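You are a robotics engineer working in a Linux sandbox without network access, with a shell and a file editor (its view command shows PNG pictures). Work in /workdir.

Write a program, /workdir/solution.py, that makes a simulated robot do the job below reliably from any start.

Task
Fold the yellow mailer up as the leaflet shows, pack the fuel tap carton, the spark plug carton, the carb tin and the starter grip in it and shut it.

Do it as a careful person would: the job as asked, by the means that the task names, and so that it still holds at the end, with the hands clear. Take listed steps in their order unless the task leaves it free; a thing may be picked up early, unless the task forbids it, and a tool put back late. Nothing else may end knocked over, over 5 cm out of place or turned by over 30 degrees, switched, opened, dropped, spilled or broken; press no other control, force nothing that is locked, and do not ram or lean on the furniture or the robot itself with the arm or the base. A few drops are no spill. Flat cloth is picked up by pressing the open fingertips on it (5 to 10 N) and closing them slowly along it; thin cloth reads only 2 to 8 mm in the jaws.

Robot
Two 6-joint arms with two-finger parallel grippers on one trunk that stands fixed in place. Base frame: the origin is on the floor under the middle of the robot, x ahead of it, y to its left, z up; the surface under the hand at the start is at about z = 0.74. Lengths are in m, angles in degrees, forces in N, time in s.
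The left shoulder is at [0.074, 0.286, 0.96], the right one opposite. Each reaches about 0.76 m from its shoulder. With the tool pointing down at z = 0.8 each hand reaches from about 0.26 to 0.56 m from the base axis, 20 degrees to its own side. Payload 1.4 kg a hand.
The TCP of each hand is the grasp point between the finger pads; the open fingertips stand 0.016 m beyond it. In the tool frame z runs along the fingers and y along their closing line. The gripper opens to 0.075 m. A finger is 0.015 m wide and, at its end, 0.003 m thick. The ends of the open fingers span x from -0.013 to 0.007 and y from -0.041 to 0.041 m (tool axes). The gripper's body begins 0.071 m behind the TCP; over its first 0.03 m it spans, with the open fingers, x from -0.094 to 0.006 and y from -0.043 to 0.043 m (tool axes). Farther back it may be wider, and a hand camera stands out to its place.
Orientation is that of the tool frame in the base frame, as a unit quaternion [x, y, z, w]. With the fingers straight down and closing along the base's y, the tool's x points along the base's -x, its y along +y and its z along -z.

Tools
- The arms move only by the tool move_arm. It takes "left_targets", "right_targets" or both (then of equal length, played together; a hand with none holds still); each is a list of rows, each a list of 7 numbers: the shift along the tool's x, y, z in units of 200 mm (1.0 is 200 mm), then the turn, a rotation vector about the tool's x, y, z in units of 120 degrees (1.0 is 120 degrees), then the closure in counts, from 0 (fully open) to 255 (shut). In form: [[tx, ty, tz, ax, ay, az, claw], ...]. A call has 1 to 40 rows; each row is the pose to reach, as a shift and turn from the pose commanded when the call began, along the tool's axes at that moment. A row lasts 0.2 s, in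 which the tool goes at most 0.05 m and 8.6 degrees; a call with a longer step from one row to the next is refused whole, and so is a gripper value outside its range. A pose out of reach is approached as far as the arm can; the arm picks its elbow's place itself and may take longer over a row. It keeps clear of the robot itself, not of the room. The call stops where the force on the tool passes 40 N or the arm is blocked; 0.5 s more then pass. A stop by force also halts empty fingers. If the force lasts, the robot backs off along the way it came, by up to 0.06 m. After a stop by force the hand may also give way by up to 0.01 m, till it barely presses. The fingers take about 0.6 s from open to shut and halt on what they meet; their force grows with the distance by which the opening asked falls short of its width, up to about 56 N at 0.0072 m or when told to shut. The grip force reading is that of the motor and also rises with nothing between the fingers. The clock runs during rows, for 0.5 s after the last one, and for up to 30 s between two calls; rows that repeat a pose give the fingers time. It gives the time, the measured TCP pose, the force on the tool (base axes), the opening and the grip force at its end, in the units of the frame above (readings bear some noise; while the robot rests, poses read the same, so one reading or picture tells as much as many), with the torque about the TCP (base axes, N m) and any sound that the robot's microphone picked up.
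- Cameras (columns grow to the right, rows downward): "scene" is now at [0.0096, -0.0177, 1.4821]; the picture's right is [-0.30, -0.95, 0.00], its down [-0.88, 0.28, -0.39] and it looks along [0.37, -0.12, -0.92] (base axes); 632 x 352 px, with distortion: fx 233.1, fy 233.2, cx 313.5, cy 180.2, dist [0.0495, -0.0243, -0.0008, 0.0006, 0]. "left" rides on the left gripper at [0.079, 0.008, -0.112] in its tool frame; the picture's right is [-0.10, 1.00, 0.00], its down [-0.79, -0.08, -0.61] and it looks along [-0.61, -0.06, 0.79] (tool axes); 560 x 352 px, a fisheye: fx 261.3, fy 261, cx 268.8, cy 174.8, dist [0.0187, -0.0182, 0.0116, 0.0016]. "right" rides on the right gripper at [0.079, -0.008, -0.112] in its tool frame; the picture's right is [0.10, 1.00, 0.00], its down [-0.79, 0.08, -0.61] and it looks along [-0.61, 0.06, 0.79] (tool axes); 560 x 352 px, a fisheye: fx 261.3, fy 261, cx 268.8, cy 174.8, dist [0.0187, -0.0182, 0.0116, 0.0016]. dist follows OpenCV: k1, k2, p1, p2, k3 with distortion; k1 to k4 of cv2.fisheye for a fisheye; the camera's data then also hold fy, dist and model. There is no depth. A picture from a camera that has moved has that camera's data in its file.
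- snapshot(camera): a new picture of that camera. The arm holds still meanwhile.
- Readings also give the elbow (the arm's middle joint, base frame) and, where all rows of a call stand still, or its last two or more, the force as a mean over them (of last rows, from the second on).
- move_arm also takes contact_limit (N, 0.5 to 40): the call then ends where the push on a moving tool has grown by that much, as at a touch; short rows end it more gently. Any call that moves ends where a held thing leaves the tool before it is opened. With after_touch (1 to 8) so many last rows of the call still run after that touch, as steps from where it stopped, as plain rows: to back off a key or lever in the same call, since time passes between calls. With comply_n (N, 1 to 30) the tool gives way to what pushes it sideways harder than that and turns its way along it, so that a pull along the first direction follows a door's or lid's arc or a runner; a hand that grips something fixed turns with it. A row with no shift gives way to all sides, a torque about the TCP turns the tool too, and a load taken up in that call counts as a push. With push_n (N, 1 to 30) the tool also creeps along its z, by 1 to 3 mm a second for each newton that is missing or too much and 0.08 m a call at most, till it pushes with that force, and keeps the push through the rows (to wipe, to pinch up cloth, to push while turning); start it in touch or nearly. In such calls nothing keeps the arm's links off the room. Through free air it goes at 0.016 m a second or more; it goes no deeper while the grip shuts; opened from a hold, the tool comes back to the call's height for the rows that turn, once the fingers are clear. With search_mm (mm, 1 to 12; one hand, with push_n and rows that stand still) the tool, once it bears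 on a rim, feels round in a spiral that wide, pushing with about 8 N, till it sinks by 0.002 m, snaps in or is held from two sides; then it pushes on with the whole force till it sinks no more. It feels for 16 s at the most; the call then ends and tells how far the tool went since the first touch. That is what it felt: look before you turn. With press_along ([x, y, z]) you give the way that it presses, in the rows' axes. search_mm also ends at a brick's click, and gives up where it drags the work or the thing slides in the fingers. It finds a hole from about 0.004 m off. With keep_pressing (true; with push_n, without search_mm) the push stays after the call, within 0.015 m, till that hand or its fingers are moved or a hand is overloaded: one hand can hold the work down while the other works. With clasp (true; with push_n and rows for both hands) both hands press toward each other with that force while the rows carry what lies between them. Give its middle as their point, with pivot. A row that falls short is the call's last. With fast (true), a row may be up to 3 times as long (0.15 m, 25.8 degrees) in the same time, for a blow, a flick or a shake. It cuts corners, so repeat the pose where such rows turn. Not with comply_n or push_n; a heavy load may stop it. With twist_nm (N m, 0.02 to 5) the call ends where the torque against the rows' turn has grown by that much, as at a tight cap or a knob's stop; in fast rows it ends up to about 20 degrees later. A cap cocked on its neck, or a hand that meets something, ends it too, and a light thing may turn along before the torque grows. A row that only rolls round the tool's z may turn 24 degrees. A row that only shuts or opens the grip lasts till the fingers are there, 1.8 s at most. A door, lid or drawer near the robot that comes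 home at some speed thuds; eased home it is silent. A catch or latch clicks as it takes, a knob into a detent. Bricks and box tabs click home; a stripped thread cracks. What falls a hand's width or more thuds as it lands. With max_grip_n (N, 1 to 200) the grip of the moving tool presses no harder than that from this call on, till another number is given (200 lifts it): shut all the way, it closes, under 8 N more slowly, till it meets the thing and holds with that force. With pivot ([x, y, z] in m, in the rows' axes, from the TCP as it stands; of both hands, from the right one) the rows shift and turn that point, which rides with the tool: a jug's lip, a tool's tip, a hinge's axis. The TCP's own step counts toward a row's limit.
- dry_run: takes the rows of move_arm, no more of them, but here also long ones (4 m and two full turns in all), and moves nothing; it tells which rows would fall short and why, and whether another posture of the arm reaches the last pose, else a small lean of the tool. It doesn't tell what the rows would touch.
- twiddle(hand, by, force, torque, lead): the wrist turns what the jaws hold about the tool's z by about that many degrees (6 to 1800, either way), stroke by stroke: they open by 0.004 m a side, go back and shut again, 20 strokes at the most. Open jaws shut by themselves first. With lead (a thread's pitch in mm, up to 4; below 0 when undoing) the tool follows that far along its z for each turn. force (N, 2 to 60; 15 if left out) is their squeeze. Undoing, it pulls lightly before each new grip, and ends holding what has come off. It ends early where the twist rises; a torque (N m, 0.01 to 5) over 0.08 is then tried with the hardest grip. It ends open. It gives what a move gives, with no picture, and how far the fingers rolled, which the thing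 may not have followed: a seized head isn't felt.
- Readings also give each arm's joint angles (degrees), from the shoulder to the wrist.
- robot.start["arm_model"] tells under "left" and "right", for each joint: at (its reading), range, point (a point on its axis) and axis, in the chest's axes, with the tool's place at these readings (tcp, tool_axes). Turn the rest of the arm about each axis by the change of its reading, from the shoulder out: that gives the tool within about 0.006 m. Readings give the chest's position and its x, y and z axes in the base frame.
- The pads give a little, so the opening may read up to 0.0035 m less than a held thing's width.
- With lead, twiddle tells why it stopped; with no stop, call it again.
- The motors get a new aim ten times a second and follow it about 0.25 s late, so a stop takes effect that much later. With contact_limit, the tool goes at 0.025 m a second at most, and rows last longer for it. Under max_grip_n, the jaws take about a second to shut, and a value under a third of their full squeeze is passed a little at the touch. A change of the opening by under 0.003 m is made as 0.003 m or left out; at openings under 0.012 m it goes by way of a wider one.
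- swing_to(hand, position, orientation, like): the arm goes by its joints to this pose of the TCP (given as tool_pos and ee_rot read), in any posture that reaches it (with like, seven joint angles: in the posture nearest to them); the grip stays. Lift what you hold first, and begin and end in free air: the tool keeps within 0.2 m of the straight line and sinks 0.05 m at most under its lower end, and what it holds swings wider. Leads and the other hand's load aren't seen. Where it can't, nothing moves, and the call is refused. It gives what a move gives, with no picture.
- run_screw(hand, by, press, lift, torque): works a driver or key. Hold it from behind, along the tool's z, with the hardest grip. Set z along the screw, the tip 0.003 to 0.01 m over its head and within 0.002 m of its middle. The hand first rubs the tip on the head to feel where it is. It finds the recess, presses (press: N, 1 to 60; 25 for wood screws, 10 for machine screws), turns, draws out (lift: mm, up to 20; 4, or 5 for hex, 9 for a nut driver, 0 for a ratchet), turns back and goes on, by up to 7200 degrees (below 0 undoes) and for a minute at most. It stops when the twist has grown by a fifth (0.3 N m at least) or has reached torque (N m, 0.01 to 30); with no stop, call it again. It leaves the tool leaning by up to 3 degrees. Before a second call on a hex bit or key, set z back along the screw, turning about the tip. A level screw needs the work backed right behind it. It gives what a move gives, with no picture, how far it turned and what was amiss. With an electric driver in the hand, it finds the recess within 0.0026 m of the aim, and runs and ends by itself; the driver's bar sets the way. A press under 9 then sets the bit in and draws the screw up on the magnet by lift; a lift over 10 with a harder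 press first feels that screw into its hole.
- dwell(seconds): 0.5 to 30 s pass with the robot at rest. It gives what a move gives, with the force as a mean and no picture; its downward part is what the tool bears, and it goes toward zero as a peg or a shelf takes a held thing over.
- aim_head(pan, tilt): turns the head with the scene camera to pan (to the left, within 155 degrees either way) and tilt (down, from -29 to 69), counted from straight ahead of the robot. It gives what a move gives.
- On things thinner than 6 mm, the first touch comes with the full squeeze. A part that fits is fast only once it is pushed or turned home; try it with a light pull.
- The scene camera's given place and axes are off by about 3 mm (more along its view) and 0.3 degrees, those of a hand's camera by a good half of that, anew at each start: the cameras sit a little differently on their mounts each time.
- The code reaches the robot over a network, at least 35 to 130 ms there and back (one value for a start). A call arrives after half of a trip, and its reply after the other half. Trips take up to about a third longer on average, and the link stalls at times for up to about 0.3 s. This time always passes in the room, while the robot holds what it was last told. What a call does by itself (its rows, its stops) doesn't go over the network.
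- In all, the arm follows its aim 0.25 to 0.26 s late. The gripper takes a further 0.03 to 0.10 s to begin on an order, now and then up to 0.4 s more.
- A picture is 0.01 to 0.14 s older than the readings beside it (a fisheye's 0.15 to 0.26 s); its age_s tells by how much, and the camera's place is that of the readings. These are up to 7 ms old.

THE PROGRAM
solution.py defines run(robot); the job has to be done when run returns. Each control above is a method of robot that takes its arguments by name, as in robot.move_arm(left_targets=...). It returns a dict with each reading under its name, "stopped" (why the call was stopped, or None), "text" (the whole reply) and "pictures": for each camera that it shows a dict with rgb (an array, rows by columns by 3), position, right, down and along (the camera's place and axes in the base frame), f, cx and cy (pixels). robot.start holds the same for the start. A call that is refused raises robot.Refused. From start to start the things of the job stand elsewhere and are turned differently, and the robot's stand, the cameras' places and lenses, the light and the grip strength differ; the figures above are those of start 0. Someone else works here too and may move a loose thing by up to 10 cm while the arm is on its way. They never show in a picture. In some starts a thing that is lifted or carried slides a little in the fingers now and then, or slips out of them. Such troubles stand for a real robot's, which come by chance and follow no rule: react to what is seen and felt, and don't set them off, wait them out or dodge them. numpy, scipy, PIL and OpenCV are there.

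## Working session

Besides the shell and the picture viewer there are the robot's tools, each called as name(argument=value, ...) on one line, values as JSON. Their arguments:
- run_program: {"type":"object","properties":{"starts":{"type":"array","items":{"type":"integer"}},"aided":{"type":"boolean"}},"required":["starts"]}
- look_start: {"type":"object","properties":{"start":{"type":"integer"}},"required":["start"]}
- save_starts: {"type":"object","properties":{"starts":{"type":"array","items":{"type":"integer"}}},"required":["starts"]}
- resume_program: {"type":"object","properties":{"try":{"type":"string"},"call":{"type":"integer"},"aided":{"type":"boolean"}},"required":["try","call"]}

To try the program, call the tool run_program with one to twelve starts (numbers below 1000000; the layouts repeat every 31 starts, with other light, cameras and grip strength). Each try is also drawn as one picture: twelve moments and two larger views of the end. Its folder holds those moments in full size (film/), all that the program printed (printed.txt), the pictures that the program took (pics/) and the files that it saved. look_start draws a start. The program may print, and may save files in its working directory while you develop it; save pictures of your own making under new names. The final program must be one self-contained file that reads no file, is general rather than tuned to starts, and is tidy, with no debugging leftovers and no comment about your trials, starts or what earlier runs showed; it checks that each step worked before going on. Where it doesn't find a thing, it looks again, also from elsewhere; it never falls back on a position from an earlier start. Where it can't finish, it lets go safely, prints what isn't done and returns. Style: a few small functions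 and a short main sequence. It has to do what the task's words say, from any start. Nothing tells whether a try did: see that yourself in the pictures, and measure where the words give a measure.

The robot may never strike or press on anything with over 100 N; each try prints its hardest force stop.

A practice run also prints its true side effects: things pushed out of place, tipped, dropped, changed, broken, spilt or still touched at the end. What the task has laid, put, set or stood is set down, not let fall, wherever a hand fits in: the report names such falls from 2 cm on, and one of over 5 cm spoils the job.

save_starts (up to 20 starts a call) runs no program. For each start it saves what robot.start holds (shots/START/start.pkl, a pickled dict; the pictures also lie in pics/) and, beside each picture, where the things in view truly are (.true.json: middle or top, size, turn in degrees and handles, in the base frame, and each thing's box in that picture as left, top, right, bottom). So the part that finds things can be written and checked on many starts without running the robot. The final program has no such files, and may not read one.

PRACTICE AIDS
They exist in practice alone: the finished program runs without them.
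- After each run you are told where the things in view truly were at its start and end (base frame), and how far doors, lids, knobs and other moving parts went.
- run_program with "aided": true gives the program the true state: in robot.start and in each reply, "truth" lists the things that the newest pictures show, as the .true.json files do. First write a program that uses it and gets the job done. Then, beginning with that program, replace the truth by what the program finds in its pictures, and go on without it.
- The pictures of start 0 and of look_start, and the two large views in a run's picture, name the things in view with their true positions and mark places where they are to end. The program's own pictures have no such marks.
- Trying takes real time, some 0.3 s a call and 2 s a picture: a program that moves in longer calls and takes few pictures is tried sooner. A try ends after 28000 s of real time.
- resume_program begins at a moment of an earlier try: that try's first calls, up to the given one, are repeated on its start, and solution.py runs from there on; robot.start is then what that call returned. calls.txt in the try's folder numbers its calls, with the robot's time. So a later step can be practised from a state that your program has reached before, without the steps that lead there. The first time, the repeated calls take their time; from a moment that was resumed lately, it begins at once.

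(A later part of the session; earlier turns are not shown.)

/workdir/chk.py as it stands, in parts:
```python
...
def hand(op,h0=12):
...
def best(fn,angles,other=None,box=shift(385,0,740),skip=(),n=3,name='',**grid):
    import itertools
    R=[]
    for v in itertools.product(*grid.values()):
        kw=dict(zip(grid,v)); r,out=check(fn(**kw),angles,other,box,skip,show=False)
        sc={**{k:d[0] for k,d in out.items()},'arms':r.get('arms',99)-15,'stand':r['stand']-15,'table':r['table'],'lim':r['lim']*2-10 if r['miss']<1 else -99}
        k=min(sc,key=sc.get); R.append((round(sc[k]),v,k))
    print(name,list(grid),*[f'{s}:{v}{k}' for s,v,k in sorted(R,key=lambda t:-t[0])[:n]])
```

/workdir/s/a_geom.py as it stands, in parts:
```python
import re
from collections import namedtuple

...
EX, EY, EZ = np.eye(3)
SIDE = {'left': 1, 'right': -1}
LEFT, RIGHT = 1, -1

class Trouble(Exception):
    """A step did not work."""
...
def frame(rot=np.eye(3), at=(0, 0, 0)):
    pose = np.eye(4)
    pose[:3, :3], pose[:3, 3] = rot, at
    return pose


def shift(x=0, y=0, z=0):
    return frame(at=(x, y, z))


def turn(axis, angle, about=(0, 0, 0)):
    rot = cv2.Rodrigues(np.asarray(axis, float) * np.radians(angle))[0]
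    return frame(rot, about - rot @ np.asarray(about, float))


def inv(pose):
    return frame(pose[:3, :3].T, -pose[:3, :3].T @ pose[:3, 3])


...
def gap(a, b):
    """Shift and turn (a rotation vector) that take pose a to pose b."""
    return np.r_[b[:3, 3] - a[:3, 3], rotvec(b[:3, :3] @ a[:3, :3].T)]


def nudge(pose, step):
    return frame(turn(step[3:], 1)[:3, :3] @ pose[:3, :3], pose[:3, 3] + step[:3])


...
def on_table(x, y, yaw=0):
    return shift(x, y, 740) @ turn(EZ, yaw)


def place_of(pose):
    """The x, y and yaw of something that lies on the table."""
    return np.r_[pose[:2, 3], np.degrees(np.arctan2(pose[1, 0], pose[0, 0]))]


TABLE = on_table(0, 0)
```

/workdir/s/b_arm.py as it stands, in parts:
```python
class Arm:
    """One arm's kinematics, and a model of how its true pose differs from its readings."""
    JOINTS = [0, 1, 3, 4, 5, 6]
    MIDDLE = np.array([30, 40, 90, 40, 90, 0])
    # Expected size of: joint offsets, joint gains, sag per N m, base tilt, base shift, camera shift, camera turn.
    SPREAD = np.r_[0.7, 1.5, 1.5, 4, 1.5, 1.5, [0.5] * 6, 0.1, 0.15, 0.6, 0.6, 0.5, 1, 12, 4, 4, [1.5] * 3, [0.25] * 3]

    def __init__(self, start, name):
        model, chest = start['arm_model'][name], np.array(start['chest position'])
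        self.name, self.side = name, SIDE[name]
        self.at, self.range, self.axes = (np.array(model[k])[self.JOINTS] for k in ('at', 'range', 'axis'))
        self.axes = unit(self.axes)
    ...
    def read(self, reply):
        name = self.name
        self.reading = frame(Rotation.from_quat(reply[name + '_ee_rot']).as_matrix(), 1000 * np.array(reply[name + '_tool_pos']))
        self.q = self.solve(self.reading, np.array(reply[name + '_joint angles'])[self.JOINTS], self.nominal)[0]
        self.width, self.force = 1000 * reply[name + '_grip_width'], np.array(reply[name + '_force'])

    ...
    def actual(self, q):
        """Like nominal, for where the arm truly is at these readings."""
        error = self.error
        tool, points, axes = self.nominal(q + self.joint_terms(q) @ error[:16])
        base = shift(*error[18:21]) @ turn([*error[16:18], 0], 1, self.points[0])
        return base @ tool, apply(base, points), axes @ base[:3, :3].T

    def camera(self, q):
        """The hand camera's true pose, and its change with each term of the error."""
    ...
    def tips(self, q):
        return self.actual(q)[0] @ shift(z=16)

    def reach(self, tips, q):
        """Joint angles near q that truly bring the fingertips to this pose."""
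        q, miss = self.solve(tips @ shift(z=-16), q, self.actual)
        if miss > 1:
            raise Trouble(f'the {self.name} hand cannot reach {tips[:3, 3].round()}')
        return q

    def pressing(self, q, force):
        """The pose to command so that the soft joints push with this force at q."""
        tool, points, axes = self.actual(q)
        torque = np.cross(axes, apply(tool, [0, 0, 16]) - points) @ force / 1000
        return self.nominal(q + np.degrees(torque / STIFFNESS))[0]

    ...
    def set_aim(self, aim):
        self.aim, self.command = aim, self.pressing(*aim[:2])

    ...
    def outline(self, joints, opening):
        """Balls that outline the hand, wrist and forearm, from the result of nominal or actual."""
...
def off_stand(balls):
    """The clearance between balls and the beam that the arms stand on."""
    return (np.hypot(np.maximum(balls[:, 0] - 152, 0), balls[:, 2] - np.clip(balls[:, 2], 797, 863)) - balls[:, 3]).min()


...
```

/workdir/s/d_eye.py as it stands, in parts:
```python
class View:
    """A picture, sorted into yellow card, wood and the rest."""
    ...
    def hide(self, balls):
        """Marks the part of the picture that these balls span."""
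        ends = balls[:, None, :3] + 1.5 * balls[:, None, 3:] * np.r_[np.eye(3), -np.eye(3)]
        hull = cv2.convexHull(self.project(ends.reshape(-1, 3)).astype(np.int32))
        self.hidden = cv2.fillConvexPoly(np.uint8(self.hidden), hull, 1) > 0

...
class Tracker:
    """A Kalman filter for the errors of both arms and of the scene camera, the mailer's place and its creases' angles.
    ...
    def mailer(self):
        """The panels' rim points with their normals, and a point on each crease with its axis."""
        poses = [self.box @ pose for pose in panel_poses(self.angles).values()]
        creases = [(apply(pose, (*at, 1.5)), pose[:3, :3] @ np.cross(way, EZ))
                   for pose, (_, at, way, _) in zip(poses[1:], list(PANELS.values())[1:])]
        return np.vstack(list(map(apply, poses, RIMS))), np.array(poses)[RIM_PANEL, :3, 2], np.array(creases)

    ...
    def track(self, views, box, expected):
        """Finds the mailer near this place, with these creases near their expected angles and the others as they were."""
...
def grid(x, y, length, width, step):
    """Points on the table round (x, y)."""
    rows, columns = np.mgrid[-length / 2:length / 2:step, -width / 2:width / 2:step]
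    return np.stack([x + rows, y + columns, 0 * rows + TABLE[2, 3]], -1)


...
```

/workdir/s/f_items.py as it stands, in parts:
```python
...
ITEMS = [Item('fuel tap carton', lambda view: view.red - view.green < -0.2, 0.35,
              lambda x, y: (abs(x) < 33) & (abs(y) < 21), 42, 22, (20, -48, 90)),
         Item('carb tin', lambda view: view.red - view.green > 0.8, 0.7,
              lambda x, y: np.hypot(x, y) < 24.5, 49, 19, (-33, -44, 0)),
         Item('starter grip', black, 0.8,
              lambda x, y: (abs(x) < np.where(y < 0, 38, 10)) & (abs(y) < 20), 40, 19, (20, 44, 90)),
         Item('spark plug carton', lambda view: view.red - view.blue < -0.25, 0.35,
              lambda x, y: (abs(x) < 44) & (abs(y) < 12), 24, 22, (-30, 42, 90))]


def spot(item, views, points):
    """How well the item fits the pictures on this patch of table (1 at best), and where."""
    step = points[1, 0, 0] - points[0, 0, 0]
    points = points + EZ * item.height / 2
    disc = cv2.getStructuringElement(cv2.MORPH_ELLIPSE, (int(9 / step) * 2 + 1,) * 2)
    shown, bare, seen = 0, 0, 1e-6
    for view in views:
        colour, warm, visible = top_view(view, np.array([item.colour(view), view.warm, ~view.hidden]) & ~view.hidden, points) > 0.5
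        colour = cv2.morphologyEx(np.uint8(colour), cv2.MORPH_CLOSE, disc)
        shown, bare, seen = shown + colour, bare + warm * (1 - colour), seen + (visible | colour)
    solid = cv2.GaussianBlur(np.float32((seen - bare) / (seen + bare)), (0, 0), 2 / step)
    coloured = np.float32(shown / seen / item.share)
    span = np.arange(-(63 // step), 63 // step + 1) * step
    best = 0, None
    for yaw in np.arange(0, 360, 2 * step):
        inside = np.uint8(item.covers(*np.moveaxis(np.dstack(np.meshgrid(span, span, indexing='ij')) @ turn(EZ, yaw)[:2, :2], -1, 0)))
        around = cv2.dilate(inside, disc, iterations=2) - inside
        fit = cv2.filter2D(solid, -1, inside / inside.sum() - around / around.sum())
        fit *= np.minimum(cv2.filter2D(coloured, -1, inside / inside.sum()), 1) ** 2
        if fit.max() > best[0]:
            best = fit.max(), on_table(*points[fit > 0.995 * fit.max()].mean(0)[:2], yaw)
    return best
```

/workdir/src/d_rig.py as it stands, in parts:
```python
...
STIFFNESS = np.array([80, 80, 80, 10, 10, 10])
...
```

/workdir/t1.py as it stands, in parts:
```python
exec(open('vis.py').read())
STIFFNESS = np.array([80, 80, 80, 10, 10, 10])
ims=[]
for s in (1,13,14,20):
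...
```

```bash
cd /workdir && cat chk.py | head -40 && cat > s/e_rig.py <<'E'


MIRROR = np.diag([1., -1, 1, 1])
Tip = namedtuple('Tip', 'pose opening force')


def tip(x, y, z, yaw=0, pitch=0, lean=0, opening=0, finger=0, force=(0, 0, 0)):
    """A way point of the right hand's fingertips; the left hand takes its mirror image.

    Pitch points the fingers away from the camera's side, lean towards +y. With finger (-1 or 1) the place is that of
    one open finger. Force (N) is what the tips are to push with.
    """
    pose = shift(x, y, z) @ turn(EZ, yaw) @ turn(EX, lean) @ turn(EY, 180 - pitch) @ shift(0, -finger * opening / 2)
    return Tip(pose, opening, np.array(force, float))


def moved(point, x=0, y=0, z=0, opening=None):
    """A way point shifted, and without its push."""
    return Tip(shift(x, y, z) @ point.pose, point.opening if opening is None else opening, np.zeros(3))


class Rig:
    """Moves the two arms through way points, and keeps what is known of the table."""

    def __init__(self, robot):
        self.robot = robot
        self.arms = {side: Arm(robot.start, name) for name, side in SIDE.items()}
        self.eye = Tracker(self.arms.values())
        self.box, self.angles = TABLE, self.eye.angles
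        self.places, self.room, self.nearest = {}, None, None
        self.holder, self.clicks, self.latched = None, 0, set()

    def place(self, side, point, base=None):
        """A way point, given in the mailer's frame or another, in the robot's frame."""
        base = self.box if base is None else base
        if side == LEFT:
            point = Tip(MIRROR @ point.pose @ MIRROR, point.opening, point.force * [1, -1, 1])
        return Tip(base @ point.pose, point.opening, base[:3, :3] @ point.force)

    def aim(self, side):
        """The way point that this hand was last sent to."""
        arm = self.arms[side]
        q, force, opening = arm.aim
        return self.place(side, Tip(inv(self.box) @ arm.tips(q), opening, force @ self.box[:3, :3]), np.eye(4))

    def where(self, side):
        """The fingertips' place in the mailer's frame, mirrored for the left hand."""
        arm = self.arms[side]
        return (inv(self.box) @ arm.tips(arm.q))[:3, 3] * [1, -side, 1]

    def plan(self, ways, pace, straight):
        """For each row, each arm's joint angles, force and opening."""
        last = {side: self.arms[side].aim for side in ways}
        rows = []
        for points in zip(*ways.values()):
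            goals = dict(zip(ways, points))
            ends = {side: self.arms[side].reach(goals[side].pose, last[side][0]) for side in ways}
            starts = {side: self.arms[side].tips(last[side][0]) for side in ways}
            count = 1
            for side, goal in goals.items():
                step = gap(starts[side], goal.pose)
                count = max(count, np.linalg.norm(step[:3]) / pace, np.linalg.norm(step[3:]) / min(6, pace),
                            np.abs(ends[side] - last[side][0]).max() / 6, np.linalg.norm(goal.force - last[side][1]) * 4 / pace)
            for share in np.linspace(0, 1, int(np.ceil(count)) + 1)[1:]:
                row = {}
                for side, goal in goals.items():
                    q, force, opening = (a + (b - a) * share for a, b in zip(last[side], (ends[side], goal.force, goal.opening)))
                    if straight:
                        q = self.arms[side].reach(nudge(starts[side], gap(starts[side], goal.pose) * share), q)
                    row[side] = q, force, opening
                rows.append(row)
            last = rows[-1]
        return rows

    def play(self, rows, **options):
        """Sends the rows. A stop takes the push off both hands; where only something slid out of the jaws, they go on."""
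        while rows:
            part = rows[:40]
            targets = {self.arms[side].name + '_targets': self.arms[side].targets([row[side] for row in part]) for side in part[0]}
            reply = self.robot.move_arm(**targets, **options)
            self.clicks += reply['text'].count('click')
            stop = reply['stopped'] or ''
            at = re.search(r'row (\d+)', stop)
            done = min(int(at[1]), len(part)) if at else len(part)
            aims = {side: part[done - 1].get(side, arm.aim) for side, arm in self.arms.items()}
            for side, arm in self.arms.items():
                arm.read(reply)
                arm.set_aim((arm.q, np.zeros(3), aims[side][2]) if stop else aims[side])
            if stop and 'left the tool' not in stop:
                raise Trouble(f'the arm stopped: {stop}')
            if stop:
                self.play([{side: [a + (b - a) * share for a, b in zip(arm.aim, aims[side])] for side, arm in self.arms.items()}
                           for share in (0.25, 0.5, 0.75, 1)])
            rows = rows[done:]

    def move(self, ways, pace=8, base=None, straight=True, **options):
        """Takes the hands (a dict by side) through their way points, at pace mm a row."""
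        ways = {side: [self.place(side, point, base) for point in way] for side, way in ways.items()}
        self.play(self.plan(ways, pace, straight), **options)

    def go(self, sides, *way, **options):
        """Takes one hand, or both as mirror images, along straight lines."""
        self.move({int(side): way for side in np.ravel(sides)}, **options)

    def travel(self, sides, *way, **options):
        self.go(sides, *way, pace=30, straight=False, **options)

    def lift(self, side, height=80):
        self.go(side, moved(self.aim(side)), moved(self.aim(side), z=height), pace=15)

    def park(self, sides=BOTH):
        """Takes hands to where their cameras overlook the mailer."""
        self.travel(sides, tip(0, -275, 150, yaw=45, pitch=25, lean=10), base=on_table(350, self.box[1, 3]))

    def wait(self, seconds=0.5):
        reply = self.robot.dwell(seconds=seconds)
        for arm in self.arms.values():
            arm.read(reply)

    def pictures(self, *cameras):
        self.wait()
        views = {name: View(self.robot.snapshot(camera=name)['pictures'][name]) for name in cameras}
        for name, view in views.items():
            view.pose = self.eye.camera(name, view)[0]
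            if name in SIDE:
                arm = self.arms[SIDE[name]]
                view.hide(arm.outline(arm.actual(arm.q), arm.aim[2])[:14])
        return views

    def look(self, expected=()):
        """Measures the mailer's place and angles; expected holds those of the creases that have been worked."""
        unloaded = [arm.name for arm in self.arms.values() if np.linalg.norm(arm.aim[1]) < 4]
        self.eye.track(self.pictures('scene', *unloaded), self.box, dict(expected))
        self.box, self.angles = self.eye.box, self.eye.angles

    def clearance(self, points):
        """How far these points lie from the leaflet and whatever else stands at the back of the table."""
        return ndimage.map_coordinates(self.room, (points[:, :2] - GRID[0, 0, :2]).T / 3, order=1, mode='nearest')
E
python3 - <<'E'
p='/workdir/s/a_geom.py'; t=open(p).read()
t=t.replace("LEFT, RIGHT = 1, -1","BOTH = LEFT, RIGHT = 1, -1")
open(p,'w').write(t)
p='/workdir/s/b_arm.py'; t=open(p).read()
t=t.replace("/ STIFFNESS","/ self.STIFFNESS").replace("    MIDDLE = ","    STIFFNESS = np.array([80, 80, 80, 10, 10, 10])\n    MIDDLE = ")
open(p,'w').write(t)
p='/workdir/s/f_items.py'; t=open(p).read()
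t=t.replace("shown, bare, seen = 0, 0, 1e-6","shown, bare, seen = 0, 0, 0").replace("(seen - bare) / (seen + bare)","(seen - bare) / (seen + bare + 1e-6)").replace("shown / seen / item.share","shown / (seen + 1e-6) / item.share")
t+='''

ASIDE = tip(280, -420, 210)
OUTLOOKS = [ASIDE, tip(300, -340, 170, yaw=-35), tip(310, -260, 170, yaw=10, pitch=5), tip(300, -330, 150, yaw=75, pitch=5)]


def search(rig, item):
    """Looks for an item all over the table, from several places."""
    views = []
    for outlook in OUTLOOKS:
        rig.travel(BOTH, outlook, base=TABLE)
        views += rig.pictures('scene', 'left', 'right').values()
    fit, place = spot(item, views, GRID)
    if fit < 0.2:
        raise Trouble(f'the {item.name} is not in sight')
    rig.places[item] = place


def jaws(item, yaw, pitch, lean=0):
    """The hand round an item, in the item's frame."""
    opening = min(item.width + 32, 75)
    point = tip(0, 0, 13 + opening / 2 * abs(np.sin(np.radians(lean))), yaw, pitch, lean, opening)
    return point._replace(pose=point.pose @ shift(z=8))


def fits(rig, side, point, base):
    """Whether the hand can come down to this way point, clear of the stand and of the things at the back."""
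    arm = rig.arms[side]
    q = arm.MIDDLE * [0, 1, 1, 1, 1, 0]
    for height in (0, HOVER):
        try:
            q = arm.reach(rig.place(side, moved(point, z=height), base).pose, q)
        except Trouble:
            return False
        balls = arm.outline(arm.actual(q), point.opening)
        if min(off_stand(balls), (rig.clearance(balls) - balls[:, 3]).min()) < 8 or np.abs(q[:, None] - arm.range).min() < 5:
            return False
    return True


HOVER = 95
# The hand's pitch, lean and skew on an item, the plainest first.
GRASPS = sorted(itertools.product((15, 0, 30, -15, 42, -30), (0, 8, -8, 15, -15), (0, 12, -12, 25, -25)),
                key=lambda grasp: abs(grasp[0] - 15) / 15 + abs(grasp[1]) / 4 + abs(grasp[2]) / 8)


def choose_grasp(rig, item):
    """A hand for an item, and its yaw, pitch and lean on it."""
    x, y, yaw = place_of(rig.places[item])
    side = LEFT if y > 0 else RIGHT
    headings = [0, 180] if item is not TIN else range(0, 360, 20)
    headings = sorted(headings, key=lambda heading: -np.cos(np.radians(heading - side * yaw)))
    for (pitch, lean, skew), heading in itertools.product(GRASPS, headings):
        if fits(rig, side, jaws(item, heading + skew, pitch, lean), rig.places[item]):
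            return side, (heading + skew, pitch, lean)
    raise Trouble(f'the {item.name} is out of reach')


def sight(rig, side, item, height=0):
    """Where the hand's camera shows an item, near where it was; None if it is not there."""
    x, y, _ = place_of(rig.places[item])
    fit, place = spot(item, rig.pictures(rig.arms[side].name).values(), grid(x, y, 300, 300, 1.5) + EZ * height)
    return place if fit > 0.35 else None


def holds(rig, side, item):
    return rig.arms[side].width > 15


def pick(rig, item):
    """Takes an item from the table; gives the hand and its way point in the item's frame."""
    for _ in range(4):
        side, grasp = choose_grasp(rig, item)
        rig.travel(side, moved(jaws(item, *grasp), z=HOVER), base=rig.places[item])
        before, place = rig.places[item], sight(rig, side, item)
        if place is None:
            search(rig, item)
            continue
        rig.places[item] = place
        if np.linalg.norm(place[:2, 3] - before[:2, 3]) > 20:
            continue
        side, grasp = choose_grasp(rig, item)
        point = jaws(item, *grasp)
        rig.travel(side, moved(point, z=45), base=place)
        rig.go(side, point, base=place)
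        rig.wait()
        if rig.where(side)[2] < point.pose[2, 3] + 7:
            point = moved(point, opening=0)
            rig.go(side, point, base=place, max_grip_n=25)
            rig.go(side, moved(point, z=35), base=place)
            if holds(rig, side, item):
                return side, point
        rig.lift(side, 50)
    raise Trouble(f'the {item.name} could not be picked up')


def set_down(rig, side, item, point, base):
    """Lowers the held item to this place and lets go of it there."""
    rig.go(side, moved(point, z=12), base=base, pace=12)
    rig.wait()
    rig.go(side, point._replace(force=-1.5 * EZ), base=base, pace=4)
    rig.wait()
    held, low = holds(rig, side, item), rig.where(side)[2] < point.pose[2, 3] + 12
    loose = moved(point, opening=min(rig.arms[side].width + 12, 75))
    rig.go(side, loose, base=base)
    rig.go(side, moved(loose, z=HOVER), base=base, pace=12)
    return held and low


def in_the_way(rig, item):
    return abs(rig.places[item][1, 3]) < 405


def put_aside(rig, item):
    """Moves an item out of the space that the folding needs."""
    side, point = pick(rig, item)
    others = np.array([place[:2, 3] for other, place in rig.places.items() if other is not item])
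    heading = -side * np.degrees(np.arctan2(-point.pose[1, 0], -point.pose[0, 0]))
    spots = [on_table(x, side * 455, side * slant - heading) for slant in (0, 25, -25, 50, -50) for x in (335, 450, 390)]
    spots.sort(key=lambda at: -min(110, np.linalg.norm(others - at[:2, 3], axis=1).min()))
    for at in spots:
        if fits(rig, side, point, at):
            rig.travel(side, moved(point, z=40), base=at)
            rig.places[item] = at
            return set_down(rig, side, item, point, at)
    raise Trouble(f'there is no room for the {item.name}')
'''
t=t.replace("24, 22, (-30, 42, 90))]\n","24, 22, (-30, 42, 90))]\nTIN = ITEMS[1]\n")
open(p,'w').write(t)
p='/workdir/s/a_geom.py'; t=open(p).read()
t=t.replace("import re\n","import itertools\nimport re\n")
open(p,'w').write(t)
E
```

```text
"offline clearance checker"
import pickle,numpy as np
exec(open('src/a_geom.py').read()+open('src/b_arm.py').read()+open('src/c_box.py').read()+open('src/d_rig.py').read())
np.set_printoptions(precision=0,suppress=True,linewidth=200)
def hand(op,h0=12):
    P=[]
    for h in np.arange(h0,88,6.):
        x0=max(-94,-5-0.84*h-max(0,h-35)*0.6); t=min(23,2.5+0.29*h)
        for x in np.linspace(x0,6,int((6-x0)/7)+2):
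            for y in (0,t):
                for s in (1,-1): P.append((x,s*(op/2+y),16-h))
    n=len(P)
    for z in (-71,-86,-101):
        for x in np.linspace(-94,6,12):
            for y in np.linspace(-45,45,10):
                if z==-71 or abs(y)==45 or x in(-94,6): P.append((x,y,z))
    for z in np.arange(-110,-200,-12):
        for a in np.arange(0,6.28,0.4): P.append((-44+34*np.cos(a),34*np.sin(a),z))
    m=len(P)
    for x in np.arange(10,70,10): P+= [(x,8,-108),(x,-8,-108)]
    for u in (-21,-10,0,10,21):
        for v in (-21,-10,0,10,21):
            for w in (0,-12,-24): P.append(np.array([79,0,-112])+u*np.array([0.79,0,0.61])+v*EY+w*np.array([-0.61,0,0.79]))
    return np.array(P),np.array(['finger']*n+['body']*(m-n)+['cam']*(len(P)-m))
def pdist(P,poly):
    A=np.array(poly,float); B=np.roll(A,-1,0); E=B-A; d=P[:,None,:2]-A
    t=np.clip((d*E).sum(2)/(E*E).sum(1),0,1); de=np.linalg.norm(d-t[...,None]*E,axis=2).min(1)
    cr=((A[:,1]>P[:,1:2])!=(B[:,1]>P[:,1:2]))&(P[:,:1]<A[:,0]+(P[:,1:2]-A[:,1])*E[:,0]/(E[:,1]+1e-12))
    return np.hypot(np.where(cr.sum(1)%2,0,de),P[:,2]-1.5)-1.5
st=pickle.load(open('shots/20/start.pkl','rb')); ARM={h:Arm(st,h) for h in SIDE}
MIR=np.diag([1,-1,1,1.])
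def ik(h,T):
    a=ARM[h]; q,m=a.solve(T,a.q,a.nominal); return q,m,np.abs(q[:,None]-a.range).min(1)
def check(w,angles={},other=None,box=shift(380,0,740),skip=(),show=True,h0=12,name=''):
    T,op=w.pose@shift(z=-16),w.opening; P,kind=hand(op,h0); P=apply(T,P); out={}
    for n,pose in panel_poses(angles).items():
        if n in skip: continue
        d=pdist(apply(inv(pose),P),PANELS[n][3]); out[n]=(d.min(),kind[d.argmin()])
    q,m,lim=ik('right',box@T); O=ARM['right'].outline(ARM['right'].nominal(q),op)
    r=dict(miss=m,lim=lim.min(),stand=off_stand(O),table=(O[14:,2]-O[14:,3]).min()-740,xmax=(O[:,0]+O[:,3]).max())
```

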